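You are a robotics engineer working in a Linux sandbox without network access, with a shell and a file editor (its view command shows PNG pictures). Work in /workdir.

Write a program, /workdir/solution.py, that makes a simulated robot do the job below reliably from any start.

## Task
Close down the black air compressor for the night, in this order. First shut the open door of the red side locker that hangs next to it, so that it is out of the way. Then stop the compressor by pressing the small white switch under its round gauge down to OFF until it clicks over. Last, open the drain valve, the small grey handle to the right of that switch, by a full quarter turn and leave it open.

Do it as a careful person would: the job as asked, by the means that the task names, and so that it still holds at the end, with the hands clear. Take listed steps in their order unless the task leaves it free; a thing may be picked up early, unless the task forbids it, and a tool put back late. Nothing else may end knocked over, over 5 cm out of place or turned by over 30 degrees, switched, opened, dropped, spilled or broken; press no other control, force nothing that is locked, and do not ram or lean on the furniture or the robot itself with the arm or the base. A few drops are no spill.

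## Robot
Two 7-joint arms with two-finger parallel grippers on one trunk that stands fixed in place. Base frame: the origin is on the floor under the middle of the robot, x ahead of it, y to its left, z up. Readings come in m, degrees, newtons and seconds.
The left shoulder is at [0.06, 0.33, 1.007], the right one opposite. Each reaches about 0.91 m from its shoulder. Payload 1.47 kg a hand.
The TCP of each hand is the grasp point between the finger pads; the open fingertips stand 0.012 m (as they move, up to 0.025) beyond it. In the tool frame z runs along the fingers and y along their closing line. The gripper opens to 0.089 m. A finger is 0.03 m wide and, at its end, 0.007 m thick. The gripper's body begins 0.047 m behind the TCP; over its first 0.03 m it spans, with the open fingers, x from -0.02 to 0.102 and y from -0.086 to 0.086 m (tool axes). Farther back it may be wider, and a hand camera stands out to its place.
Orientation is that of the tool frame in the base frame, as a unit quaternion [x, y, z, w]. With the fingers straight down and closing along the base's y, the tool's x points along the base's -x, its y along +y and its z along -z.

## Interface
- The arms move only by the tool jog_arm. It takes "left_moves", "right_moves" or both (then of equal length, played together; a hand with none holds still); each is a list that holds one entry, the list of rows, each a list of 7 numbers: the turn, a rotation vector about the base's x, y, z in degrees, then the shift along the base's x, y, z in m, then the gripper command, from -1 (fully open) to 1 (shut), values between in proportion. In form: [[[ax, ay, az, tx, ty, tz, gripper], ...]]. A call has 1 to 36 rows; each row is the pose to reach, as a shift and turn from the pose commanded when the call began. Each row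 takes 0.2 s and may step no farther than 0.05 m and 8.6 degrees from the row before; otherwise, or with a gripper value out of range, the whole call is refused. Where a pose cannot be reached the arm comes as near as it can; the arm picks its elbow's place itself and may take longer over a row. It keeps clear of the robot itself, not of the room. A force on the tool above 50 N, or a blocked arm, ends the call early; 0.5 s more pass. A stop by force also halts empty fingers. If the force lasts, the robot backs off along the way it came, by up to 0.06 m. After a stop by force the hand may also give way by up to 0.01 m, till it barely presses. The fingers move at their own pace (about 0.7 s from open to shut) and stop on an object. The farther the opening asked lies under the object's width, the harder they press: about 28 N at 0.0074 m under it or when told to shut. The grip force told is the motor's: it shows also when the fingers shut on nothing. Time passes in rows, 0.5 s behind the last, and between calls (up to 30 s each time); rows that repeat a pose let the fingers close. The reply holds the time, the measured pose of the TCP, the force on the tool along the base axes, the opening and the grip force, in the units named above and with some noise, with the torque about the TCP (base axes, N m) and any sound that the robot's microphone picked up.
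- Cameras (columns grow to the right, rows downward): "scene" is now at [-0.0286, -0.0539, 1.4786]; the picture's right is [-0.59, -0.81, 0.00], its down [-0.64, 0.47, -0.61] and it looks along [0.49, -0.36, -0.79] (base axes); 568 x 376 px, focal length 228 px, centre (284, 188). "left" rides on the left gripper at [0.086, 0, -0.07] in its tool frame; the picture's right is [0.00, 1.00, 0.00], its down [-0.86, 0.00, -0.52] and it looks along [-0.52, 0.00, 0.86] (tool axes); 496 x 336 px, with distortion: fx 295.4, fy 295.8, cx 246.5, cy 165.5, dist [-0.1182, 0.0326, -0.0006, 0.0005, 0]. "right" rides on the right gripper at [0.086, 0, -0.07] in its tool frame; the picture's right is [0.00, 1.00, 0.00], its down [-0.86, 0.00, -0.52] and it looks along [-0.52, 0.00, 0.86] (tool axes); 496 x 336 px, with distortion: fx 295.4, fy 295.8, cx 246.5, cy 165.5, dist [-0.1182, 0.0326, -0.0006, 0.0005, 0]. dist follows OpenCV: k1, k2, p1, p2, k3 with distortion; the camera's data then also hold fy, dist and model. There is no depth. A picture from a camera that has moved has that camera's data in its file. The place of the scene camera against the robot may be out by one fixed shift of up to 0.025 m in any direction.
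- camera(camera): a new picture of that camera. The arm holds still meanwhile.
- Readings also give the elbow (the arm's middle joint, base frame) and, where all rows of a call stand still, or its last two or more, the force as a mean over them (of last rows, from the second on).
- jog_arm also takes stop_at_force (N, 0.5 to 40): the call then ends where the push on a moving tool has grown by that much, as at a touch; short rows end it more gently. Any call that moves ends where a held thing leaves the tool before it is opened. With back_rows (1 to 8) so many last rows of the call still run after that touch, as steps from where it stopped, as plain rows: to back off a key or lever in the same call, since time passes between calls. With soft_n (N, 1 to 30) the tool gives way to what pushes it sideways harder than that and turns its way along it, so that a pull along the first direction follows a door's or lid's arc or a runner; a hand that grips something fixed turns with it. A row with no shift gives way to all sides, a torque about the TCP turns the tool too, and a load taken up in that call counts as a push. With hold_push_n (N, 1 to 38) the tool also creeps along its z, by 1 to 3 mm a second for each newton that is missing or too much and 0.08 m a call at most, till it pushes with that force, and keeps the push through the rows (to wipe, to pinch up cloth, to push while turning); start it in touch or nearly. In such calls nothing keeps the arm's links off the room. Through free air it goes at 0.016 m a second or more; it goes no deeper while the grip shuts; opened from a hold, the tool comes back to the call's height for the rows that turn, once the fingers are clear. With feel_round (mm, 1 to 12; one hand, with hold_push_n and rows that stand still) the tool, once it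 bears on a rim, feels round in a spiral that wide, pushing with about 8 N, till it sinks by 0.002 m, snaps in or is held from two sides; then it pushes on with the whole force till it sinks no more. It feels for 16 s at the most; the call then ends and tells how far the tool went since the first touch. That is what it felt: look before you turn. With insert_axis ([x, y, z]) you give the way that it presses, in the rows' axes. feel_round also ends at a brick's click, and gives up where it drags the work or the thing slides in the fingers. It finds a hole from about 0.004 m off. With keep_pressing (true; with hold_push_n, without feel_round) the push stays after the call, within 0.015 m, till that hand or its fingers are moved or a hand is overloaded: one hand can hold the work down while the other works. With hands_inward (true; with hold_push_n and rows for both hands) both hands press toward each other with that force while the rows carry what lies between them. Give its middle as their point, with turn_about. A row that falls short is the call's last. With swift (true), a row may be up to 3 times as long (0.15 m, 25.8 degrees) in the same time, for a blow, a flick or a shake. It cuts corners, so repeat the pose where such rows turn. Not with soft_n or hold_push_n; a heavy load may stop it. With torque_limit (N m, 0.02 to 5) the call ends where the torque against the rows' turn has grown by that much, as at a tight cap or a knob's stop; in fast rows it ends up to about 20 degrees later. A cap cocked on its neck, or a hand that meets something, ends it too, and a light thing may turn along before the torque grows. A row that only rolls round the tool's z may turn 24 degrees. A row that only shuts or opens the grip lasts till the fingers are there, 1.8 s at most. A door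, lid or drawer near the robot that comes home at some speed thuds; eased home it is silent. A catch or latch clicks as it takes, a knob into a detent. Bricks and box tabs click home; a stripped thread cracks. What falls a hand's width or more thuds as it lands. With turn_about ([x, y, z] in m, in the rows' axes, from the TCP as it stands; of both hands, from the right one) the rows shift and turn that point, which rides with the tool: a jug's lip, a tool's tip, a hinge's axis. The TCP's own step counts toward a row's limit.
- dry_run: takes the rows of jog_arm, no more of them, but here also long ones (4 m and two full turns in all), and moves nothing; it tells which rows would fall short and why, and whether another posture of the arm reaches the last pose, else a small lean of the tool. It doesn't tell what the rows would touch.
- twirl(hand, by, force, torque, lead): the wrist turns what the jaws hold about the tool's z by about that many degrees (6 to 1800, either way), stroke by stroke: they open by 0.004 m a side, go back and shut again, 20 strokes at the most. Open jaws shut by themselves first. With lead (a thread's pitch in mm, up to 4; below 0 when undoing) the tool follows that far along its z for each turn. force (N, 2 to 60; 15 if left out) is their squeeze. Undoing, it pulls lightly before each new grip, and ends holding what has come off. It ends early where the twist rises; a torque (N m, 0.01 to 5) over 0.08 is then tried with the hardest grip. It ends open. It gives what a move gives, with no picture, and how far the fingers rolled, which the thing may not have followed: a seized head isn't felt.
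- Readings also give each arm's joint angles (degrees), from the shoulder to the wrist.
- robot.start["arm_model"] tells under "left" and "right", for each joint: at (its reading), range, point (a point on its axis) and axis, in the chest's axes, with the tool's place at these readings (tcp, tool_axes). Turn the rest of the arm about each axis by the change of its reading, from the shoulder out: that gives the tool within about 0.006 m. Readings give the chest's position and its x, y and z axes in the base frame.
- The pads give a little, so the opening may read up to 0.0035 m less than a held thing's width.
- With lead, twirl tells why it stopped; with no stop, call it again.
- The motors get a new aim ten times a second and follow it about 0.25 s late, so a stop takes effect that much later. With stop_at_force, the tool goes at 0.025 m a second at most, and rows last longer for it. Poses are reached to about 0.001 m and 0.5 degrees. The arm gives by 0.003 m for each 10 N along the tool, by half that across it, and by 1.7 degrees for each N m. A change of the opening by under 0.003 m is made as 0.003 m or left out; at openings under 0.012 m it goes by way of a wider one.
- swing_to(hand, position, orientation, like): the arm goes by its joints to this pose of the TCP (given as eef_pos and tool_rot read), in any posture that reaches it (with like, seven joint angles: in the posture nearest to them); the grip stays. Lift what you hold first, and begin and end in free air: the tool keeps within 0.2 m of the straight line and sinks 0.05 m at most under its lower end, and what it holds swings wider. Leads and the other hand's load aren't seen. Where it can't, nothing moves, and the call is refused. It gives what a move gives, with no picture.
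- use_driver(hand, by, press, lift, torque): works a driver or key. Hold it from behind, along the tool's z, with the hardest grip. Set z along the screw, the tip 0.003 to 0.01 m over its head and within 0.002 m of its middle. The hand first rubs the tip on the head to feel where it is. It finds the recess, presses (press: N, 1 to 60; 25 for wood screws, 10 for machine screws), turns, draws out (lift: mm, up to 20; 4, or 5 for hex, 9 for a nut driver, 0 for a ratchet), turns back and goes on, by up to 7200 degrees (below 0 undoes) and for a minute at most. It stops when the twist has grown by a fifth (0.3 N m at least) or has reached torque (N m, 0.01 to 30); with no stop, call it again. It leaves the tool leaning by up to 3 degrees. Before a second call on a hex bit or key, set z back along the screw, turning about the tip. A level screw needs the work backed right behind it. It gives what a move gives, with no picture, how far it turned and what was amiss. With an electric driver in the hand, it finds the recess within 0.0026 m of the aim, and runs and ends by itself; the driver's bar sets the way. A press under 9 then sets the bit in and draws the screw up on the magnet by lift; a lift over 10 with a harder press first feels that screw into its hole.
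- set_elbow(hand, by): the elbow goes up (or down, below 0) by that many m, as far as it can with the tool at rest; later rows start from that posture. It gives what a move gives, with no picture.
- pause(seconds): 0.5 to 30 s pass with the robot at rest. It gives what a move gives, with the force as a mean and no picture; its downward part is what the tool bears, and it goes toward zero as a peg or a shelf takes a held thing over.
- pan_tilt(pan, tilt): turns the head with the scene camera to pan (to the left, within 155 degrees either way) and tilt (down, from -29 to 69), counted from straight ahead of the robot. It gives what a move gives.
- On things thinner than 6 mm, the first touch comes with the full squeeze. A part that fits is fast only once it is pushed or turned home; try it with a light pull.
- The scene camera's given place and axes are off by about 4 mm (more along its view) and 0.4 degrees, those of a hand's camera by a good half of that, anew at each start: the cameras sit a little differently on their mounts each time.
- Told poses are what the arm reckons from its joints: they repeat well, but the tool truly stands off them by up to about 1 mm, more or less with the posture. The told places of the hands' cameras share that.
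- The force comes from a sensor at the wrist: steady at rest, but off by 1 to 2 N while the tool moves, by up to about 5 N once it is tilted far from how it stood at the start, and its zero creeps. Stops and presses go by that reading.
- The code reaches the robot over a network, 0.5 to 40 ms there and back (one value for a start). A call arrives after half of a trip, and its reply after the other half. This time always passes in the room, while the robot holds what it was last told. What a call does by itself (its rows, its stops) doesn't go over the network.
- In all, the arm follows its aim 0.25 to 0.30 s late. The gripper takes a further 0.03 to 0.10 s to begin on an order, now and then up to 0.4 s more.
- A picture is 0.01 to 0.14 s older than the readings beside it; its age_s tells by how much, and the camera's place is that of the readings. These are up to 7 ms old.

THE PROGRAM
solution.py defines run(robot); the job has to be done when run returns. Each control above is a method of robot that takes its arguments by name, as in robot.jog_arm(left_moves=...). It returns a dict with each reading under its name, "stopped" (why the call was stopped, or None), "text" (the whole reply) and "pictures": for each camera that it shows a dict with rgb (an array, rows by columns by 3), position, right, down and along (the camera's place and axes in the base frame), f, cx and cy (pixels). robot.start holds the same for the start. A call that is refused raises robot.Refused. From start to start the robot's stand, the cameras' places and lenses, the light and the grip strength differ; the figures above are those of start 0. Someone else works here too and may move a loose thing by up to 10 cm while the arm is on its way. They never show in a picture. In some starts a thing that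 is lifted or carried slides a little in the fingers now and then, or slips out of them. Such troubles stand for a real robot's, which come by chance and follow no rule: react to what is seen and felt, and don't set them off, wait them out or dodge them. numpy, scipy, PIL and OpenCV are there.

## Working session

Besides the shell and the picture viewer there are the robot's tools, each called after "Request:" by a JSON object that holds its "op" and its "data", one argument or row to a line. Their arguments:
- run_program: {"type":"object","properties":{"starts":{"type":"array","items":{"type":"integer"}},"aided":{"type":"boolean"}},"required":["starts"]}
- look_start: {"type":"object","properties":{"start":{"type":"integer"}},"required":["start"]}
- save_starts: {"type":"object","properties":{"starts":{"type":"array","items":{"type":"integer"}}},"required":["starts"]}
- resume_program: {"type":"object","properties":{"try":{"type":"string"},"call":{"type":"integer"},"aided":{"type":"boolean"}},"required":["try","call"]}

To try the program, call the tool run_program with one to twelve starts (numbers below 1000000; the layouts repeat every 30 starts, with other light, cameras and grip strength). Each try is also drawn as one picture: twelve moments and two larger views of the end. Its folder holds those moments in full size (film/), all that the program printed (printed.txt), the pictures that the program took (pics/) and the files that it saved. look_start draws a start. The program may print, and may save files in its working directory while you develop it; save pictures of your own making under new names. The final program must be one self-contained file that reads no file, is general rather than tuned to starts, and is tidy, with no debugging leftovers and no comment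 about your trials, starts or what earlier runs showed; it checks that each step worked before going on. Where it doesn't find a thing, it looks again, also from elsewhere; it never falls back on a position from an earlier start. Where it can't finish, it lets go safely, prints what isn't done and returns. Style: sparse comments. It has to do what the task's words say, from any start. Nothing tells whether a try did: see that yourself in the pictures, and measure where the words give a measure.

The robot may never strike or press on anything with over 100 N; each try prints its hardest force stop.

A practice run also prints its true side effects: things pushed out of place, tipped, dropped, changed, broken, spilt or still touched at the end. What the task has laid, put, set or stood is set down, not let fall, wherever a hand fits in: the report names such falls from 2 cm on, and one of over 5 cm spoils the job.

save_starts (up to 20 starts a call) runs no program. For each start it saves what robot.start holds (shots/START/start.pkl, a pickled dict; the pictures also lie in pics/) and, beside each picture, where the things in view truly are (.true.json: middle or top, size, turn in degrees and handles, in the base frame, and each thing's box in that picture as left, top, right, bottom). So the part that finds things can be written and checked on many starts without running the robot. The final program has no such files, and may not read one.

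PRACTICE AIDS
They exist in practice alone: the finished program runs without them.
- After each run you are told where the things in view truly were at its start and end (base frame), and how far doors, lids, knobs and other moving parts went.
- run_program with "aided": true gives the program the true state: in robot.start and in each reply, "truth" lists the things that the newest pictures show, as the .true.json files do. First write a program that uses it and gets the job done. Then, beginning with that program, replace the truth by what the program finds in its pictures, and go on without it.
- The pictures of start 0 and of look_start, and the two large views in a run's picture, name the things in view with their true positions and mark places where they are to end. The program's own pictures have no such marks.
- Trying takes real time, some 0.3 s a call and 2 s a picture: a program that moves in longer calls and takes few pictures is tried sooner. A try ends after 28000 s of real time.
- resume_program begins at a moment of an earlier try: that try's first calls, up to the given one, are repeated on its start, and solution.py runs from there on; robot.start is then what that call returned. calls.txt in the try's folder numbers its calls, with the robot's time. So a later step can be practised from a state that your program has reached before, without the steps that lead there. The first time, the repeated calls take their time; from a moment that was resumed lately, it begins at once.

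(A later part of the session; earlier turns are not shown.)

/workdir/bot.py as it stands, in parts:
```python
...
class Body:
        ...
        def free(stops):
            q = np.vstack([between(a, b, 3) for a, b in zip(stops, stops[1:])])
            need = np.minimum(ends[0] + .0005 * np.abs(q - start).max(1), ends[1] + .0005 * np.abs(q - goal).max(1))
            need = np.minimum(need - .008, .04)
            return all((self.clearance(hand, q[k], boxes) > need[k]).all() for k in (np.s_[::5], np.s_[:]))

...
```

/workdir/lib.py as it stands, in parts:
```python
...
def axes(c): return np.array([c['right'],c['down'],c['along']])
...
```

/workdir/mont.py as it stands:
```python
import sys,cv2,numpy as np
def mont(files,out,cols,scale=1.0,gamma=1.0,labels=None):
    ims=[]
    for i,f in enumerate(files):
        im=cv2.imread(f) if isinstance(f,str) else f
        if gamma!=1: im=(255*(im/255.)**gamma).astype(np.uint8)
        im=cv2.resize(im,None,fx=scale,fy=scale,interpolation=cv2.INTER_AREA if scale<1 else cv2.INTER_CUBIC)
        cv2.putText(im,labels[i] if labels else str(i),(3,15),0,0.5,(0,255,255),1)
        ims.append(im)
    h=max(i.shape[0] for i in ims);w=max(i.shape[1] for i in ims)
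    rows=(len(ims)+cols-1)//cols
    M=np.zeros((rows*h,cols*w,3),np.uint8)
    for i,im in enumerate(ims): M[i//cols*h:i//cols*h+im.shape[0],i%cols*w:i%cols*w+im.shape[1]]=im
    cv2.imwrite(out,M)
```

```bash
cd /workdir && grep -E "^(best|pre|above|press|beside|turn|door|back)" runs/007_start0/printed.txt | sed 's/q \[[^]]*\]//' | cut -c1-140 | awk 'NR<8 || NR%2==0'; echo; grep -E "^(beside|turn)" runs/007_start1/printed.txt | sed 's/q \[[^]]*\]//' | cut -c1-140 | awk 'NR%2==0 || NR>16'
```

```text
best [  38.   26.   24.  106. -119.   41.  -52.] 0.04165519292995814 51.2236442038919
pre t 6.2 tip [-0.1921  0.1515  0.9497] F [ 0.4 -0.3 -0.2]  False None [25.0, -0.0]
door t 15.7 tip [-0.0052  0.2395  0.9516] F [-2.1 -0.6  0.5]  True click [25.0, -0.0]
back t 17.7 tip [-0.1279  0.2491  0.94  ] F [ 0.4 -0.1 -0.3]  False None [25.0, -0.0]
best [-135.  -45.  141.  151.  -85.   38.    6.] 0.03102886609615823 25.962465925331657
pre t 29.7 tip [-0.1004 -0.1995  0.69  ] F [-0.2 -0.2 -0.4]  False None [25.0, -0.0]
above t 34.2 tip [-0.0283 -0.2074  0.6897] F [-0.5 -0.1 -0.3]  False None [25.0, -0.0]
press 0.020 t 35.2 tip [-0.0285 -0.2061  0.6788] F [-0.4 -0.1  0.1]  False None [25.0, -0.0]
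press 0.016 t 36.8 tip [-0.0284 -0.2077  0.676 ] F [-0.4 -0.   0.9]  False None [23.5, -0.0]
press 0.012 t 38.4 tip [-0.0287 -0.2073  0.6717] F [-0.7 -0.1  0.9]  False None [15.7, -0.0]
press 0.008 t 39.9 tip [-0.0283 -0.207   0.6675] F [-0.4 -0.1  0.7]  False None [7.8, -0.0]
press 0.004 t 41.5 tip [-0.0295 -0.2076  0.6623] F [-0.4 -0.3  0.1]  False click [-24.9, -0.0]
press 0.000 t 43.1 tip [-0.0296 -0.2075  0.659 ] F [-0.5 -0.2  0. ]  False None [-24.9, -0.0]
press -0.004 t 44.7 tip [-0.0294 -0.2073  0.6558] F [-0.4 -0.3 -0.1]  False None [-24.9, -0.0]
press -0.008 t 46.2 tip [-0.029  -0.2075  0.6545] F [-4.2  0.2 12.6]  False None [-25.0, -0.0]
turn 0 t 53.2 tip [-0.037  -0.2679  0.6155] F [-0.1  0.6 -0.3]  False None [-25.0, 0.0]
turn 10 t 54.8 tip [-0.0368 -0.2719  0.6151] F [-1.1  4.7 -0.2]  False None [-25.0, 6.2]
turn 20 t 56.4 tip [-0.0369 -0.2781  0.6152] F [ 0.1  4.5 -3.8]  False None [-25.0, 17.1]
turn 30 t 58.0 tip [-0.0369 -0.2848  0.6162] F [-1.3  3.6 -4.6]  False None [-25.0, 30.3]
turn 40 t 59.5 tip [-0.0371 -0.2893  0.6193] F [-1.4  2.8 -5.6]  False None [-25.0, 40.5]
turn 50 t 61.1 tip [-0.0369 -0.2946  0.6225] F [-1.2  2.1 -6.2]  False None [-25.0, 53.3]
turn 60 t 62.7 tip [-0.0369 -0.297   0.6246] F [-0.8  2.3 -8.5]  False None [-25.0, 60.4]
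turn 70 t 64.2 tip [-0.0367 -0.2991  0.6268] F [ -2.3   0.9 -10.2]  False None [-25.0, 69.5]
turn 80 t 65.8 tip [-0.037  -0.3     0.6277] F [-2.6  3.5 -6.3]  False None [-25.0, 73.4]
turn 88 t 67.4 tip [-0.0366 -0.3053  0.6276] F [-3.1  4.5 -6.8]  False None [-25.0, 80.5]
turn 92 t 69.0 tip [-0.0365 -0.306   0.6274] F [-3.2  2.2 -3.3]  False None [-25.0, 80.5]
turn 96 t 70.7 tip [-0.0371 -0.3067  0.626 ] F [-0.5 -0.4  0. ]  False None [-25.0, 80.6]
turn 100 t 72.3 tip [-0.037  -0.3086  0.6272] F [-0.4 -0.2 -0.3]  False None [-25.0, 80.6]

turn 0 t 50.5 tip [-0.0345 -0.2635  0.6071] F [ 1.1  0.9 -3. ]  False None [-25.0, 0.1]
turn 10 t 52.1 tip [-0.0352 -0.2703  0.607 ] F [ 0.1  4.  -4.6]  False None [-25.0, 10.2]
turn 20 t 53.6 tip [-0.0343 -0.2751  0.6074] F [-1.2  3.3 -4.7]  False None [-25.0, 17.0]
turn 30 t 55.1 tip [-0.0343 -0.2797  0.6083] F [ 0.4  3.4 -5.9]  False None [-25.0, 24.4]
turn 40 t 56.6 tip [-0.0348 -0.2855  0.6106] F [ 0.4  3.5 -5.8]  False None [-25.0, 33.4]
turn 50 t 58.1 tip [-0.035  -0.291   0.6138] F [ 0.1  1.6 -9. ]  False None [-25.0, 42.8]
turn 60 t 59.7 tip [-0.0346 -0.2928  0.6171] F [ -0.9   2.1 -10.3]  False None [-25.0, 49.0]
turn 70 t 61.2 tip [-0.0347 -0.2972  0.6216] F [ -3.2   2.  -10.1]  False None [-25.0, 62.7]
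turn 75 t 61.9 tip [-0.0348 -0.2986  0.6232] F [ -3.2   1.1 -10.8]  False None [-25.0, 67.7]
turn 80 t 62.7 tip [-0.0348 -0.3004  0.6264] F [ -2.6  -0.1 -11.3]  False None [-25.0, 76.8]
turn 85 t 63.5 tip [-0.0351 -0.3018  0.6284] F [ -2.1  -2.7 -11.9]  False None [-25.0, 83.1]
turn 88 t 64.2 tip [-0.0348 -0.3022  0.63  ] F [ -2.3  -3.9 -11.9]  False None [-25.0, 86.7]
turn 90 t 65.0 tip [-0.0353 -0.3018  0.6313] F [-1.8 -5.1 -7.6]  False None [-25.0, 90.0]
turn 92 t 65.7 tip [-0.0353 -0.3018  0.6313] F [-3.8 -5.4 -7.2]  False None [-25.0, 90.0]
turn 94 t 66.5 tip [-0.0353 -0.3015  0.6313] F [-3.7 -5.7 -7. ]  False None [-25.0, 90.0]
turn 96 t 67.3 tip [-0.0353 -0.3015  0.6312] F [-5.6 -5.7 -8.4]  False None [-25.0, 90.0]
turn 98 t 68.0 tip [-0.0353 -0.3015  0.6312] F [-7.2 -5.4 -9.3]  False None [-25.0, 90.0]
turn 100 t 68.8 tip [-0.0354 -0.3015  0.6313] F [ -6.5  -4.6 -11.1]  False None [-25.0, 90.0]
```

```bash
cd /workdir && python3 -c "
from mont import mont
fs=['runs/007_start0/pics/023_right.png','runs/007_start0/pics/049_right.png','runs/007_start0/pics/078_right.png','runs/007_start1/pics/021_right.png','runs/007_start1/pics/047_right.png','runs/007_start1/pics/076_right.png']
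mont(fs,'/tmp/m0.png',3,1.2,0.7,[f[5:15]+f[-14:] for f in fs])
"
```

```text
(no output)
```

View /tmp/m0.png

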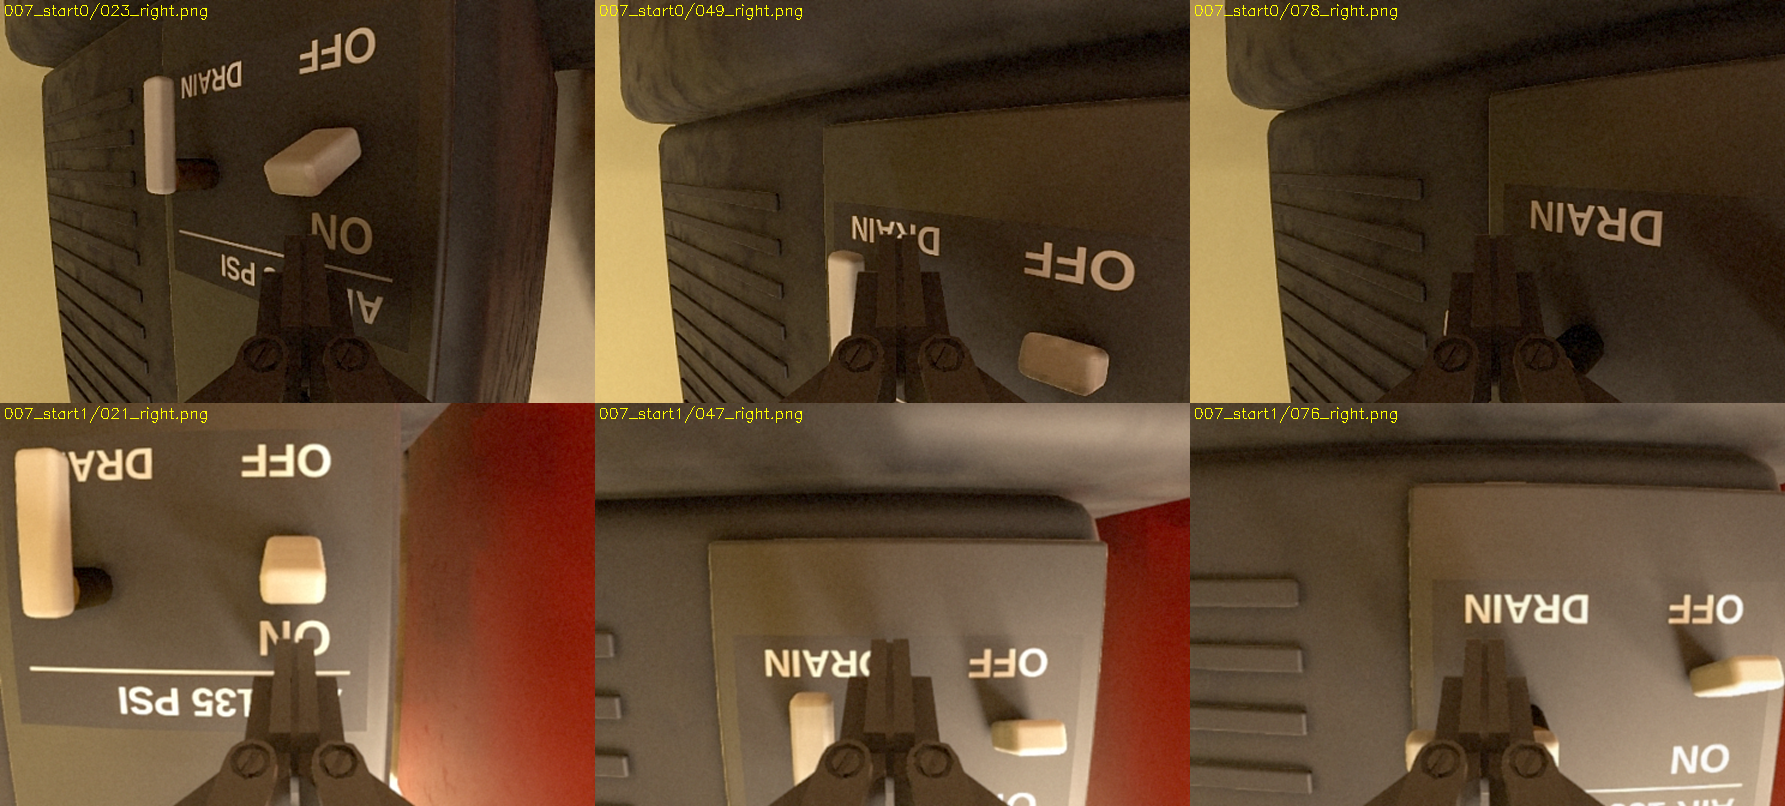

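```bash
cd /workdir && cp solution.py x2_solution.py && cat > solution.py <<'EOF'
"""Closes down the air compressor: locker door shut, switch OFF, drain valve open."""
import cv2
import numpy as np
from scipy.ndimage import map_coordinates
from scipy.sparse.csgraph import dijkstra
from scipy.spatial.distance import cdist
from scipy.spatial.transform import Rotation

HANDS = ('left', 'right')
UP = np.array([0., 0., 1.])
PARKED = np.array([-70., -20, 0, 80, 0, 80, 0])
TIP = np.array([0, 0, .025])
FINGERS = np.array([(x, y * (.006 if z > .009 else .0125), z) for x in np.linspace(-.0155, .0155, 9)
                    for y in np.linspace(-1, 1, 5) for z in np.linspace(-.02, .025, 31)])

# Balls that cover an upright arm: link, forward, outward and up from the shoulder, radius.
LINK_BALLS = np.array([
    [1, 0, 0, 0, .065], [1, 0, -.04, 0, .06],
    [2, 0, -.085, 0, .06], [2, 0, -.085, .07, .055], [2, 0, -.05, .14, .06], [2, 0, 0, .14, .06], [2, 0, 0, .2, .055],
    [3, .02, 0, .25, .055], [3, .052, -.005, .293, .06], [3, .052, .04, .293, .055],
    [4, .052, .085, .293, .055], [4, .015, .085, .35, .05], [4, -.025, .06, .41, .055], [4, -.025, 0, .41, .058],
    [4, -.025, 0, .47, .05],
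    [5, -.025, .01, .52, .048], [5, -.025, .045, .575, .042], [5, -.025, .06, .636, .048],
    [6, -.025, -.015, .636, .055], [6, -.1, 0, .615, .052], [6, -.1, 0, .665, .05], [6, -.1, 0, .71, .046]])
# Balls that cover the shut hand, in the tool frame. The last two are the fingers.
HAND_BALLS = np.array([
    [0, 0, -.14, .046], [0, .018, -.105, .043], [0, -.018, -.105, .043], [0, .03, -.075, .033], [0, -.03, -.075, .033],
    [0, .018, -.045, .024], [0, -.018, -.045, .024], [.055, 0, -.11, .022], [.086, 0, -.07, .028],
    [0, 0, -.015, .019], [0, 0, .008, .017]])
PLATE = ((-.14, -.46, .66), (.17, .46, .745))
TRUNK = [PLATE, ((-.14, -.04, 0), (-.04, .04, 1.45)), ((-.15, -.09, 1.38), (.02, .09, 1.6)),
         ((-.15, -.15, 0), (.15, .15, .7)), ((0, .27, .74), (.12, .39, .95)), ((0, -.39, .74), (.12, -.27, .95))]

# The shape of the locker and its tool chest, from the floor under the door's hinge: corners, and whether it is red.
CABINET = [((.02, -.002, .33), (.46, .313, 1.075), True), ((.01, .313, .085), (.46, 1.09, 1.064), True),
           ((.012, .313, 1.064), (.46, 1.09, 1.075), False)]
DOOR = ((-.002, -.004, .34), (.015, .304, 1.066))
DOOR_HANDLE = ((-.045, .11, .755), (0, .29, .775))

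# The shape of the compressor's panel, from the switch's pivot.
SWITCH_HEIGHT = .645
GAUGE, VALVE = np.array([-.01, -.015, .145]), np.array([0, -.08, .015])
TOGGLE = ((-.034, -.008, -.006), (0, .008, .006))
LEVER = ((-.034, -.0065, -.044), (-.024, .0065, .008))
RING = np.array([(0, np.cos(a), np.sin(a)) for a in np.arange(16) * np.pi / 8])
LIGHT_MARKS = np.vstack([GAUGE + .0335 * RING, np.linspace((0, .015, .062), (0, -.07, .062), 8),
                         np.linspace((0, .018, .05), (0, -.108, .05), 8), [(0, .009, .035), (0, -.009, .035)],
                         [(-.01, 0, 0), (-.02, 0, 0), VALVE + (-.03, 0, 0), VALVE + (-.03, 0, -.012)]])
DARK_MARKS = np.vstack([GAUGE + .046 * RING, np.linspace((0, .015, .085), (0, -.11, .085), 8),
                        np.linspace((0, -.035, .035), (0, -.11, .035), 6), [(0, -.09, .064), (0, -.105, .064)],
                        np.linspace((0, -.038, .02), (0, -.038, -.05), 6)])

rng = np.random.default_rng(0)


class Failed(Exception):
    pass


# Geometry

class Frame:
    """An upright frame. Those of the furniture have x pointing into it and y to the left."""

    def __init__(self, origin, yaw):
        self.origin, self.yaw = np.array(origin, float), yaw
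        self.rot = Rotation.from_euler('z', yaw, degrees=True).as_matrix()

    def out(self, points):
        return np.asarray(points) @ self.rot.T + self.origin

    def into(self, points):
        return (np.asarray(points) - self.origin) @ self.rot

    def turned(self, angle):
        return Frame(self.origin, self.yaw + angle)

    def shifted(self, offset):
        return Frame(self.out(offset), self.yaw)


BASE = Frame([0, 0, 0], 0)


def pointing(yaw, pitch):
    """Tool axes for fingers that point along yaw and down by pitch, with the camera under them."""
    return Rotation.from_euler('yz', [90 + pitch, yaw], degrees=True).as_matrix()


def keep_out(locker, door, panel=None):
    """Boxes for the arms to stay out of: the furniture, and all that lies well away from the work."""
    boxes = [(locker, (0, -.015, .3), (.5, .33, 1.08)), (locker, (-.045, .31, 0), (.5, 3, 1.08)),
             (locker.turned(door), *DOOR), (locker.turned(door), *DOOR_HANDLE),
             (locker, (.45, -3, 0), (3, 3, 3)), (locker, (-3, -3, 0), (3, -1.1, 3)),
             (locker, (-3, -3, 0), (-.64, -.47, 1))]
    if panel is None:
        return boxes + [(locker, (-.1, -1, 0), (.5, -.06, 1.05))]
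    return boxes + [(panel, (0, -.42, -.2), (.5, .065, .395)), (panel, (-.043, -.46, -.7), (.5, .115, -.065))]


def box_gaps(balls, radius, boxes):
    gap = np.ones(balls.shape[:2])
    for frame, low, high in boxes:
        local = frame.into(balls)
        over = np.maximum(low - local, local - high)
        gap = np.minimum(gap, np.linalg.norm(np.maximum(over, 0), axis=2) + np.minimum(over.max(2), 0) - radius)
    return gap.min(1)


def ball_gaps(a, a_radius, b, b_radius):
    return (np.linalg.norm(a[:, :, None] - b[:, None], axis=3) - a_radius[:, None] - b_radius).min((1, 2))


def entry(origin, way, low, high):
    """How far rays go till they meet a box. Origin and way are given axis by axis."""
    near, far = 0, np.inf
    for o, w, a, b in zip(origin, way, low, high):
        with np.errstate(all='ignore'):
            a, b = (a - o) / w, (b - o) / w
        near, far = np.maximum(near, np.minimum(a, b)), np.minimum(far, np.maximum(a, b))
    return np.where(near < far, near, np.inf)


# Seeing

class View:
    """A picture with its rays, and the part of it that the robot itself doesn't hide."""

    def __init__(self, camera, picture, balls, radius):
        self.on_hand = camera in HANDS
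        self.rgb = np.asarray(picture['rgb'], np.float32)
        self.origin = np.array(picture['position'], float)
        self.axes = np.array([picture['right'], picture['down'], picture['along']], float)
        self.focal = np.array([picture['f'], picture.get('fy', picture['f'])])
        self.centre = np.array([picture['cx'], picture['cy']])
        self.dist = np.array(picture.get('dist', np.zeros(5)), float)
        pixels = np.indices(self.rgb.shape[:2], float)[::-1].reshape(2, -1).T
        lens = np.vstack([np.c_[np.diag(self.focal), self.centre], UP])
        way = np.c_[cv2.undistortPoints(pixels[:, None], lens, self.dist)[:, 0], np.ones(len(pixels))] @ self.axes
        self.way = (way / np.linalg.norm(way, axis=1, keepdims=True)).reshape(self.rgb.shape)
        self.free = np.isinf(entry(self.origin, self.way.transpose(2, 0, 1), *PLATE))
        for ball, size in zip(balls - self.origin, radius):
            if ball @ ball > (size + .005) ** 2:
                self.free &= self.way @ ball < np.sqrt(ball @ ball - size ** 2)

    def sample(self, image, points):
        """The image's values where the points show, and whether they do."""
        local = (points - self.origin) @ self.axes.T
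        flat = local[..., :2] / np.maximum(local[..., 2:], .001)
        square = (flat ** 2).sum(-1, keepdims=True)
        at = (flat * (1 + self.dist[0] * square + self.dist[1] * square ** 2) * self.focal + self.centre).T[::-1]
        return map_coordinates(image, at, order=1).T, map_coordinates(self.free, at, order=0).T

    def contrast(self, place, blur):
        """How much lighter than their ground small things near place are."""
        scale = self.focal[0] / np.linalg.norm(place - self.origin)
        shade = np.log(cv2.GaussianBlur(self.rgb.mean(2), (0, 0), max(.5, blur * scale)) + 5)
        return cv2.morphologyEx(shade, cv2.MORPH_TOPHAT, np.ones((int(.018 * scale) * 2 + 1,) * 2))

    def red_samples(self):
        """Rays, densest along the borders of red, how red each is and how much area it stands for."""
        r, g, b = cv2.GaussianBlur(self.rgb, (0, 0), .8).transpose(2, 0, 1)
        hue, strength = (g - b) / np.maximum(r - b, 1), (r - np.minimum(g, b)) / (r + 12)
        red = np.clip((.33 - hue) / .12, 0, 1) * np.clip((strength - .3) / .12, 0, 1)
        chance = np.where(np.abs(cv2.blur(cv2.medianBlur(red, 5), (13, 13)) - .5) < .35, .12, .008)
        taken = self.free & (rng.random(red.shape) < chance)
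        return self.way[taken], red[taken], .008 / chance[taken]


def evolve(score, guess, spread, rounds, brood=60):
    """Climbs score, a function of many guesses at once, by random steps that learn from the best ones."""
    guess, scatter = np.array(guess, float), np.eye(len(guess))
    for _ in range(rounds):
        steps = rng.multivariate_normal(np.zeros(len(guess)), scatter, brood)
        best = steps[np.argsort(-score(guess + steps * spread))[:brood // 6]]
        guess, scatter = guess + best.mean(0) * spread, .55 * scatter + .45 * best.T @ best / len(best)
    return guess, score(guess[None])[0]


def shows_red(guess, origin, way):
    """Which rays meet red, for each guess of the locker's x, y, yaw and the door's angle."""
    guess, way = guess.astype(np.float32), way.astype(np.float32).T
    offset = (origin - np.c_[guess[:, :2], np.zeros(len(guess))]).astype(np.float32).T[..., None]

    def local(angle):
        c, s = np.cos(np.radians(angle))[:, None], np.sin(np.radians(angle))[:, None]
        return [(c * v[0] + s * v[1], c * v[1] - s * v[0], v[2]) for v in (offset, way)]

    rays = local(guess[:, 2])
    depth = {True: entry(*local(guess[:, 2] + guess[:, 3]), *DOOR), False: np.inf}
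    for low, high, red in CABINET:
        depth[red] = np.minimum(depth[red], entry(*rays, low, high))
    return depth[True] < depth[False]


def fit_locker(views, known=None):
    """Fits the locker's shape to the red in the views. Gives its frame, the door's angle and the overlap."""
    samples = [view.red_samples() for view in views]

    def overlap(guess, rough=True):
        both = either = 0
        for view, (way, red, area) in zip(views, samples):
            origin = view.origin + (0 if view.on_hand or rough else guess[:, 4:])
            way, red, weight = (way[::4], red[::4], area[::4]) if rough else (way, red, np.ones(len(red)))
            shown = shows_red(guess, origin, way)
            both, either = both + shown @ (red * weight), either + shown @ ((1 - red) * weight) + red @ weight
        return both / (either + 1)

    def fine(guess):
        """The last three figures of a guess are the shift of the scene camera."""
        strain = ((guess[:, 4:] / .02) ** 2).sum(1)
        if known:
            strain += (((guess[:, :3] - seeds[0, :3]) / [.004, .004, .5]) ** 2).sum(1)
        return overlap(guess, rough=False) - .002 * strain

    if known:
        seeds = np.array([[*known.origin[:2], known.yaw, angle] for angle in range(0, 101, 2)])
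        guess = seeds[overlap(seeds).argmax()]
    else:
        seeds = rng.uniform([.35, -.7, -100, 0], [1.1, .5, 100, 100], (3000, 4))
        seeds[:, :2] = Rotation.from_euler('z', seeds[:, 2:3], degrees=True).apply(seeds[:, :3] * [1, 1, 0])[:, :2]
        climbs = [evolve(overlap, seed, [.06, .06, 8, 15], 12) for seed in seeds[np.argsort(-overlap(seeds))[:8]]]
        guess = max(climbs, key=lambda climb: climb[1])[0]
    guess, _ = evolve(fine, [*guess, 0, 0, 0], [.012, .012, 1.5, 3, .008, .008, .008], 36)
    return Frame([*guess[:2], 0], guess[2]), guess[3], overlap(guess[None])[0]


def spot_panel(views, locker):
    """Searches right of the locker for the gauge and its label. Gives the panel's frame and the likeness."""
    marks = np.vstack([LIGHT_MARKS, DARK_MARKS]) @ locker.rot.T
    light = np.arange(len(marks)) < len(LIGHT_MARKS)
    contrasts = [view.contrast(locker.out([0, -.25, SWITCH_HEIGHT]), .002) for view in views]

    def likeness(guess):
        total = 0
        for view, contrast in zip(views, contrasts):
            value, seen = view.sample(contrast, locker.out(guess)[:, None] + marks)
            count = seen.sum(1, keepdims=True) + 1e-6
            a, b = ((v - (v * seen).sum(1, keepdims=True) / count) * seen for v in (value, light))
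            total += (a * b).sum(1) / np.sqrt(((a * a).sum(1) + .5) * ((b * b).sum(1) + .1)) * seen.mean(1) ** .3
        return total / len(views)

    grid = np.mgrid[-.1:.12:.003, -.6:-.03:.003].reshape(2, -1).T
    grid = np.c_[grid, np.full(len(grid), SWITCH_HEIGHT)]
    place, match = evolve(likeness, grid[likeness(grid).argmax()], [.004, .004, .002], 10)
    return locker.shifted(place), match


def shows_controls(guess, origin, way):
    """Which rays meet the switch and which the valve, for each guess of their place and their two angles."""
    shown = []
    for axis, pivot, box, angle in (('y', 0, TOGGLE, -guess[:, 3:4]), ('x', VALVE, LEVER, guess[:, 4:5])):
        back = Rotation.from_euler(axis, angle, degrees=True)
        start = back.apply(origin - pivot - guess[:, :3]).T[..., None]
        shown.append(np.isfinite(entry(start, (back.as_matrix() @ way.T).transpose(1, 0, 2), *box)))
    return shown


def fit_controls(views, panel):
    """Gives the panel's frame, the angles of switch and valve, and how much of the fainter of the two shows."""
    samples = []
    for view in views:
        origin, way = panel.into(view.origin), view.way[::2, ::2] @ panel.rot
        near = np.isfinite(entry(origin, way.transpose(2, 0, 1), (-.035, -.14, -.045), (-.015, .025, .04)))
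        near &= view.free[::2, ::2]
        contrast = view.contrast(panel.origin, 0)
        level = np.percentile(np.r_[contrast[::2, ::2][near], .5], 96)
        bright = cv2.GaussianBlur(np.clip((contrast / (level + .01) - .35) * 4, -1, 1), (0, 0), 2.5)
        samples.append((origin, way[near], bright[::2, ::2][near]))

    def cover(guess):
        return sum(np.logical_or(*shows_controls(guess, origin, way)) @ bright for origin, way, bright in samples)

    seeds = np.array([(0, 0, 0, switch, valve) for switch in (-25, 25) for valve in range(0, 91, 15)], float)
    guess, _ = evolve(cover, seeds[cover(seeds).argmax()], [.006, .003, .003, 6, 5], 30)
    shown = np.hstack([np.vstack(shows_controls(guess[None], origin, way)) for origin, way, _ in samples])
    lit = shown & (np.hstack([bright for _, _, bright in samples]) > 0)
    return panel.shifted(guess[:3]), guess[3], guess[4], (lit.sum(1) / (shown.sum(1) + 5)).min()


# Moving

class Arm:
    """An arm's kinematics, for many postures at once."""

    def __init__(self, hand, start):
        model = start['arm_model'][hand]
        chest, origin = np.array(start['chest axes']).T, np.array(start['chest position'])
        self.low, self.high = np.array(model['range'], float).T
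        self.at = np.array(model['at'])
        self.axis = np.array(model['axis']) @ chest.T
        self.axis /= np.linalg.norm(self.axis, axis=1, keepdims=True)
        self.point = np.array(model['point']) @ chest.T + origin
        self.tcp = chest @ model['tcp'] + origin
        self.tool = Rotation.from_matrix(chest @ np.array(model['tool_axes']).T).as_matrix()
        turn, shift = self.links(np.zeros((1, 7)))
        link = LINK_BALLS[:, 0].astype(int) - 1
        upright = self.point[0] + LINK_BALLS[:, 1:4] * [1, 1 if hand == 'left' else -1, 1]
        self.ball_at = np.vstack([np.einsum('bji,bj->bi', turn[0, link], upright - shift[0, link]),
                                  self.tcp + HAND_BALLS[:, :3] @ self.tool.T])
        self.ball_link = np.r_[link, [6] * len(HAND_BALLS)]
        self.radius = np.r_[LINK_BALLS[:, 4], HAND_BALLS[:, 3]]

    def links(self, q):
        angle = np.radians(np.atleast_2d(q) - self.at)
        turn, shift = np.empty((len(angle), 7, 3, 3)), np.empty((len(angle), 7, 3))
        rot, pos = np.eye(3), np.zeros(3)
        for j in range(7):
            step = Rotation.from_rotvec(angle[:, j, None] * self.axis[j]).as_matrix()
            pos = pos + (rot @ (self.point[j] - step @ self.point[j])[..., None])[..., 0]
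            rot = rot @ step
            turn[:, j], shift[:, j] = rot, pos
        return turn, shift

    def pose(self, q):
        turn, shift = self.links(q)
        return turn[:, 6] @ self.tcp + shift[:, 6], turn[:, 6] @ self.tool

    def balls(self, q):
        turn, shift = self.links(q)
        return np.einsum('nbij,bj->nbi', turn[:, self.ball_link], self.ball_at) + shift[:, self.ball_link]

    def solve(self, q, pos, rot, steps):
        """Postures near q that put the tool at pos and rot, and which of them get there."""
        for _ in range(steps):
            turn, shift = self.links(q)
            tcp = turn[:, 6] @ self.tcp + shift[:, 6]
            twist = Rotation.from_matrix(rot @ (turn[:, 6] @ self.tool).transpose(0, 2, 1)).as_rotvec()
            miss = np.c_[pos - tcp, .3 * twist]
            axis = np.einsum('njab,jb->nja', turn, self.axis)
            point = np.einsum('njab,jb->nja', turn, self.point) + shift
            jac = np.concatenate([np.cross(axis, tcp[:, None] - point), .3 * axis], 2)
            gram = jac.transpose(0, 2, 1) @ jac + 2e-4 * np.eye(6)
            move = np.degrees(jac @ np.linalg.solve(gram, miss[..., None]))[..., 0]
            move *= 25 / np.maximum(25, np.abs(move).max(1, keepdims=True))
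            q = np.clip(q + move, self.low + 2, self.high - 2)
        return q, np.linalg.norm(miss, axis=1) < .001


def other(hand):
    return HANDS[hand == 'left']


class Body:
    def __init__(self, robot):
        self.robot, self.now = robot, robot.start
        self.arms = {hand: Arm(hand, robot.start) for hand in HANDS}

    def call(self, control, **args):
        self.now = getattr(self.robot, control)(**args)
        return self.now

    def joints(self, hand):
        return np.array(self.now[f'{hand}_joint angles'], float)

    def pose(self, hand):
        return np.array(self.now[f'{hand}_eef_pos']), Rotation.from_quat(self.now[f'{hand}_tool_rot']).as_matrix()

    def view(self, camera, picture=None):
        picture = picture or self.robot.camera(camera=camera)['pictures'][camera]
        balls, radius = [], []
        for hand, arm in self.arms.items():
            pos, rot = self.pose(hand)
            half = self.now[f'{hand}_gripper_width'] / 2
            fingers = [(0, side * (half + y), z) for side in (-1, 1) for y, z in ((0, .006), (.008, -.02), (.018, -.04))]
            balls += [*arm.balls(self.joints(hand))[0, :-2], *(pos + fingers @ rot.T)]
            radius += [*arm.radius[:-2], *[.02] * len(fingers)]
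        return View(camera, picture, np.array(balls), radius)

    def clearance(self, hand, q, boxes, other_q, touching=False):
        """The least gap to the boxes and the rest of the robot. Fingers meant to touch are left out."""
        arm, idle = self.arms[hand], self.arms[other(hand)]
        balls, link = arm.balls(q), arm.ball_link

        def part(which):
            return balls[:, which], arm.radius[which]

        own = np.min([box_gaps(*part(link >= 2), [(BASE, *box) for box in TRUNK]),
                      ball_gaps(*part(link >= 4), *part(link <= 1)), ball_gaps(*part(link == 6), *part(link == 3)),
                      ball_gaps(balls, arm.radius, idle.balls(other_q), idle.radius)], axis=0)
        return np.minimum(box_gaps(*part(np.s_[:-2 if touching else None]), boxes), own + .01)

    def posture(self, hand, rot, way):
        """The roomiest posture from which the tool can pass along way, a list of places and their boxes."""
        arm = self.arms[hand]
        q = rng.uniform([-140, -50, -90, 30, -150, -60, -170], [90, 80, 140, 150, 150, 120, 170], (80, 7))
        q, reached = arm.solve(q, way[0][0], rot, 40)
        first, gap, slack = q, .04, 35
        for place, boxes in way:
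            q, there = arm.solve(q, place, rot, 7)
            reached &= there
            gap = np.minimum(gap, self.clearance(hand, q, boxes, PARKED, touching=True))
            slack = np.minimum(slack, np.minimum(q - arm.low, arm.high - q).min(1))
        merit = 1000 * gap + slack - .03 * np.abs(first - self.joints(hand)).sum(1)
        merit[~reached | (gap < .008) | (slack < 5)] = -np.inf
        return merit.max(), first[merit.argmax()]

    def route(self, hand, goal, boxes):
        """Postures on a clear way to goal: the shortest way through a random roadmap, checked edge by edge."""
        arm, start, other_q = self.arms[hand], self.joints(hand), self.joints(other(hand))
        ends = np.array([start, goal])
        end_gaps = self.clearance(hand, ends, boxes, other_q)

        def clear(a, b, step):
            q = np.linspace(a, b, int(np.abs(b - a).max() / step) + 2)
            need = np.minimum((end_gaps + .0005 * cdist(q, ends, 'chebyshev')).min(1) - .008, .04)
            return (self.clearance(hand, q, boxes, other_q) > need).all()

        if clear(start, goal, 2):
            return [goal]
        via = start + rng.random((600, 1)) * (goal - start) + rng.normal(size=(600, 7)) * rng.uniform(8, 50, (600, 1))
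        via = np.clip(via, arm.low + 8, arm.high - 8)
        nodes = np.vstack([ends, via[self.clearance(hand, via, boxes, other_q) > .04][:250]])
        cost = cdist(nodes, nodes) ** 1.3 + 60
        for _ in range(400):
            onward = dijkstra(cost, indices=1, return_predecessors=True)[1]
            if onward[0] < 0:
                break
            at, path = 0, []
            while at != 1 and all(clear(nodes[at], nodes[onward[at]], step) for step in (12, 2)):
                at = onward[at]
                path.append(nodes[at])
            if at == 1:
                return path
            cost[at, onward[at]] = cost[onward[at], at] = 0
        return None

    def swing(self, hand, goal):
        start = self.joints(hand)
        pos, rot = self.arms[hand].pose(np.linspace(start, goal, 21))
        bulge = np.linalg.norm(pos - np.linspace(pos[0], pos[-1], 21), axis=1).max()
        if bulge > .1 or pos[:, 2].min() < min(pos[0, 2], pos[-1, 2]) - .03:
            return self.swing(hand, (start + goal) / 2) and self.swing(hand, goal)
        try:
            reply = self.call('swing_to', hand=hand, position=pos[-1].tolist(), like=goal.tolist(),
                              orientation=Rotation.from_matrix(rot[-1]).as_quat().tolist())
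        except self.robot.Refused as e:
            print('DBG refused', e)
            return False
        print('DBG swing', hand, goal.round(), np.abs(self.joints(hand) - goal).max().round(1), reply['time'])
        if reply['stopped']:
            raise Failed(f'the {hand} arm was stopped on its way: {reply["stopped"]}')
        return np.abs(self.joints(hand) - goal).max() < 25

    def travel(self, hand, goal, boxes):
        for _ in range(4):
            path = self.route(hand, goal, boxes)
            if path and all(self.swing(hand, q) for q in path):
                return
        raise Failed(f'no clear way was found for the {hand} arm')

    def park(self, hand, boxes):
        if np.abs(self.joints(hand) - PARKED).max() > 15:
            self.travel(hand, PARKED, boxes)

    def lift_hands(self, height):
        rows = [[0, 0, 0, 0, 0, z, 1] for z in np.r_[0, np.linspace(0, height, 5)].tolist()]
        if self.call('jog_arm', left_moves=[rows], right_moves=[rows])['stopped']:
            raise Failed('the hands could not be lifted')

    def slide(self, hand, places, step=.015, **options):
        """Moves the shut hand straight from place to place. Tells whether it was stopped on the way."""
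        path = [self.pose(hand)[0]]
        for place in places:
            path += list(np.linspace(path[-1], place, int(np.linalg.norm(place - path[-1]) / step) + 2)[1:])
        for k in range(1, len(path), 36):
            rows = [[0, 0, 0, *(place - path[k - 1]).tolist(), 1] for place in path[k:k + 36]]
            if self.call('jog_arm', **{f'{hand}_moves': [rows]}, **options)['stopped']:
                return True
        return False

    def move(self, hand, places, **options):
        if self.slide(hand, places, **options):
            raise Failed(f'the {hand} hand met something: {self.now["stopped"]}')
        if np.linalg.norm(self.pose(hand)[0] - places[-1]) > .015:
            raise Failed(f'the {hand} hand fell short of its goal')


# The job

def door_place(locker, angle, height, rot, gap=.006):
    """Where the TCP is when the fingertips are at the door's outer face, above its handle."""
    return locker.turned(angle).out([-gap, .24, height]) - rot @ TIP


def looking_place(panel, rot, back, left=0., up=0.):
    """Where the TCP is when the hand's camera has both controls in sight, clear of the fingers."""
    return panel.out([-.02, -.045 + left, up]) - rot @ [.006, 0, back]


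def switch_place(panel, rot, gap, height):
    """Where the TCP is when the fingertips' lower edge is that far off the panel and above the switch's pivot."""
    return panel.out([-gap, 0, height]) - rot @ (TIP + [.0155, 0, 0])


def valve_place(panel, rot, angle, gap=0., back=0.):
    """Where the TCP is when the fingertips are that gap behind the lever, which is open by angle."""
    fingers = FINGERS @ rot.T @ panel.rot
    depth = -.016 - fingers[:, 0].max()
    section = fingers[np.abs(fingers[:, 0] + depth + .029) < .0055, 1:]
    corner = section[(section @ [-1, 1]).argmax()]
    s, c = np.sin(np.radians(angle)), np.cos(np.radians(angle))
    along, push = np.array([-s, -c]), np.array([-c, s])
    across = (.03 - corner @ along) * along - (LEVER[1][1] + gap + (section @ push).max()) * push
    return panel.out(VALVE + [depth - back, *across])


class Job:
    def __init__(self, robot):
        self.body = Body(robot)
        self.views = [self.body.view(camera, picture) for camera, picture in robot.start['pictures'].items()]
        self.hand = self.rot = None
        self.locker = self.panel = None
        self.door = self.switch = self.valve = None

    def boxes(self):
        return keep_out(self.locker, self.door, self.panel)

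    def take_stance(self, options):
        """Brings the best suited arm to the start of its way. An option is a tool orientation, a way and a cost."""
        stances = [(*self.body.posture(hand, rot, way), cost, hand, rot)
                   for rot, way, cost in options for hand in HANDS]
        merit, q, _, hand, rot = max(stances, key=lambda stance: stance[0] - stance[2])
        print('DBG stance', hand, q.round(), [round(s[0] - s[2]) if np.isfinite(s[0]) else None for s in stances])
        if np.isinf(merit):
            raise Failed('neither arm has room to reach it')
        self.body.park(other(hand), self.boxes())
        self.body.travel(hand, q, self.boxes())
        self.hand, self.rot = hand, rot

    def withdraw(self):
        if self.hand:
            hand, self.hand = self.hand, None
            self.body.slide(hand, [self.body.pose(hand)[0] - .05 * self.locker.rot[:, 0]])
            self.body.park(hand, self.boxes())

    def find_locker(self):
        pan, tilt = self.body.now['head pan, tilt']
        self.locker, self.door, overlap = fit_locker(self.views)
        self.body.lift_hands(.12)
        for turn in (0, 35, -35):
            if overlap > .75:
                break
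            self.body.lift_hands(.05)
            self.body.call('pan_tilt', pan=float(np.clip(pan + turn, -150, 150)), tilt=tilt)
            self.views += [self.body.view(camera) for camera in ('scene', *HANDS)]
            self.locker, self.door, overlap = fit_locker(self.views[-6:])
        print('DBG locker', self.locker.origin.round(4), round(self.locker.yaw, 2), round(self.door, 1), round(overlap, 3))
        if overlap <= .75:
            raise Failed('the locker was not found')

    def push_door(self):
        """Eases the door home along its arc. Tells whether it was felt or heard to arrive."""
        options = []
        for height, pitch in ((.95, 20), (1.02, 35)):
            rot = pointing(self.locker.yaw + self.door / 2, pitch)
            way = [(door_place(self.locker, share * self.door, height, rot, gap), keep_out(self.locker, share * self.door))
                   for share, gap in ((1, .05), (1, .01), (.5, .01), (0, 0), (0, .16))]
            options.append((rot, way, 0))
        self.take_stance(options)
        height = (self.body.pose(self.hand)[0] + self.rot @ TIP)[2]
        arc = [door_place(self.locker, angle, height, self.rot) for angle in np.linspace(self.door + 2, -6, 16)]
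        stopped = self.body.slide(self.hand, arc, stop_at_force=6)
        tip = self.locker.into(self.body.pose(self.hand)[0] + self.rot @ TIP)
        print('DBG door push', stopped, tip.round(4), self.body.now.get('heard'))
        self.body.move(self.hand, [self.locker.out(tip - [.15, 0, 0]) - self.rot @ TIP])
        return stopped and tip[0] > -.025

    def look_at_door(self):
        views = [self.body.view(self.hand)]
        print('DBG door hand only', fit_locker(views, self.locker)[1:])
        self.body.park(self.hand, self.boxes())
        self.hand = None
        views.append(self.body.view('scene'))
        self.views += views
        _, angle, overlap = fit_locker(views, self.locker)
        print('DBG door', angle, overlap)
        if overlap > .6:
            self.door = max(angle, 0)

    def shut_door(self):
        self.find_locker()
        for _ in range(3):
            home = self.push_door()
            self.look_at_door()
            if home and self.door < 5:
                self.door = 0
                return
        raise Failed('the door does not stay shut')

    def face_panel(self):
        options = []
        for yaw in (0, 20, -20, 40, -40):
            rot = pointing(self.locker.yaw + yaw, 25)
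            places = [looking_place(self.panel, rot, .19), looking_place(self.panel, rot, .125, .035),
                      looking_place(self.panel, rot, .125, -.035), switch_place(self.panel, rot, .02, .03),
                      switch_place(self.panel, rot, .02, -.004), valve_place(self.panel, rot, 0, .008),
                      valve_place(self.panel, rot, 90, -.005)]
            options.append((rot, [(place, self.boxes()) for place in places], abs(yaw) / 3))
        self.take_stance(options)

    def find_panel(self):
        spots = [spot_panel([view], self.locker) + (view.on_hand,) for view in self.views]
        print('DBG spots', [(self.locker.into(s[0].origin).round(3).tolist(), round(float(s[1]), 2)) for s in spots])
        spots = sorted((spot for spot in spots if spot[1] > .55), key=lambda spot: -spot[1] - .1 * spot[2])
        aims = [spot[0] for spot in spots[:2]] + [self.locker.shifted([-.05, y, SWITCH_HEIGHT]) for y in (-.15, -.35)]
        for self.panel in aims:
            self.face_panel()
            found, match = spot_panel([self.body.view(self.hand)], self.locker)
            print('DBG far look', self.locker.into(found.origin).round(4), match)
            if match > .55:
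                moved, self.panel = np.linalg.norm(found.origin - self.panel.origin), found
                if moved > .04:
                    self.face_panel()
                return
        raise Failed('the gauge and its switch were not found')

    def look_at_controls(self):
        for back, up in ((.125, 0), (.15, .015), (.135, -.01)):
            views = []
            for left in (.035, -.035):
                self.body.move(self.hand, [looking_place(self.panel, self.rot, back, left, up)])
                views.append(self.body.view(self.hand))
            panel, match = spot_panel(views, self.locker)
            print('DBG near spot', panel.origin.round(4), match)
            panel, switch, valve, shown = fit_controls(views, panel)
            print('DBG controls', panel.origin.round(4), round(switch, 1), round(valve, 1), round(shown, 2))
            if match > .4 and shown > .5:
                self.panel, self.switch, self.valve = panel, switch, valve
                return
        raise Failed('the switch and the valve could not be made out')

    def press_switch(self, lowest):
        def at(gap, height):
            return switch_place(self.panel, self.rot, gap, height)

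        gap = .02
        self.body.move(self.hand, [at(.055, .03)])
        if self.body.slide(self.hand, [at(gap, .03)], step=.003, stop_at_force=5):
            gap += self.panel.into(at(gap, .03))[0] - self.panel.into(self.body.pose(self.hand)[0])[0] + .005
            self.body.move(self.hand, [at(gap, .03)])
        stopped = self.body.slide(self.hand, [at(gap, lowest)], step=.0015, stop_at_force=8)
        print('DBG switch', gap, stopped, self.body.now.get('heard'), self.body.now[self.hand + '_force'])
        self.body.move(self.hand, [at(gap, .025), at(.06, .03)])

    def switch_off(self):
        self.find_panel()
        self.look_at_controls()
        for lowest in (-.003, -.006, -.009):
            if self.switch > -10:
                self.press_switch(lowest)
                self.look_at_controls()
        if self.switch > -10:
            raise Failed('the switch does not click over')

    def turn_valve(self, beyond):
        def at(angle, gap=0., back=0.):
            return valve_place(self.panel, self.rot, angle, gap, back)

        angle = float(np.clip(self.valve, 0, 85))
        self.body.move(self.hand, [at(angle, .009, .04)])
        self.body.move(self.hand, [at(angle, .009)], step=.004, stop_at_force=6)
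        arc = [at(a) for a in np.linspace(angle, 80, 20)] if angle < 80 else []
        stopped = self.body.slide(self.hand, arc, step=.003, stop_at_force=25)
        print('DBG arc', stopped, self.body.now[self.hand + '_force'])
        if not stopped:
            stopped = self.body.slide(self.hand, [at(85) + beyond * UP], step=.001, stop_at_force=18 if not arc else 10)
        here = self.body.pose(self.hand)[0]
        print('DBG end', stopped, self.panel.into(here) - self.panel.into(at(90)), self.body.now[self.hand + '_force'], self.body.now['stopped'])
        away = here + self.panel.rot @ [0, .003, -.007]
        self.body.move(self.hand, [away, away - .04 * self.panel.rot[:, 0]])

    def open_valve(self):
        for beyond in (.012, .015, .018):
            self.turn_valve(beyond)
            self.look_at_controls()
            if self.valve > 87:
                break
        else:
            raise Failed(f'the valve opens by only {self.valve:.0f} degrees')
        if self.switch > -10:
            raise Failed('the switch is no longer at OFF')


def run(robot):
    job = Job(robot)
    steps = [('shut the locker door', job.shut_door), ('switch the compressor off', job.switch_off),
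             ('open the drain valve', job.open_valve)]
    try:
        while steps:
            steps[0][1]()
            steps.pop(0)
        print('The door is shut, the switch is OFF and the drain valve is open.')
    except (Failed, robot.Refused) as trouble:
        print(f'Not done: {", ".join(name for name, _ in steps)} ({trouble}).')
    try:
        job.withdraw()
    except (Failed, robot.Refused) as trouble:
        print(f'The arm is not parked ({trouble}).')
EOF
python3 - <<'EOF'
import sys; sys.path.insert(0,'/workdir')
import solution as S, plan, numpy as np
print(np.abs(S.pointing(30,25)-plan.pointing(30,25,0)).max())
EOF
```

```text
1.1102230246251565e-16
```

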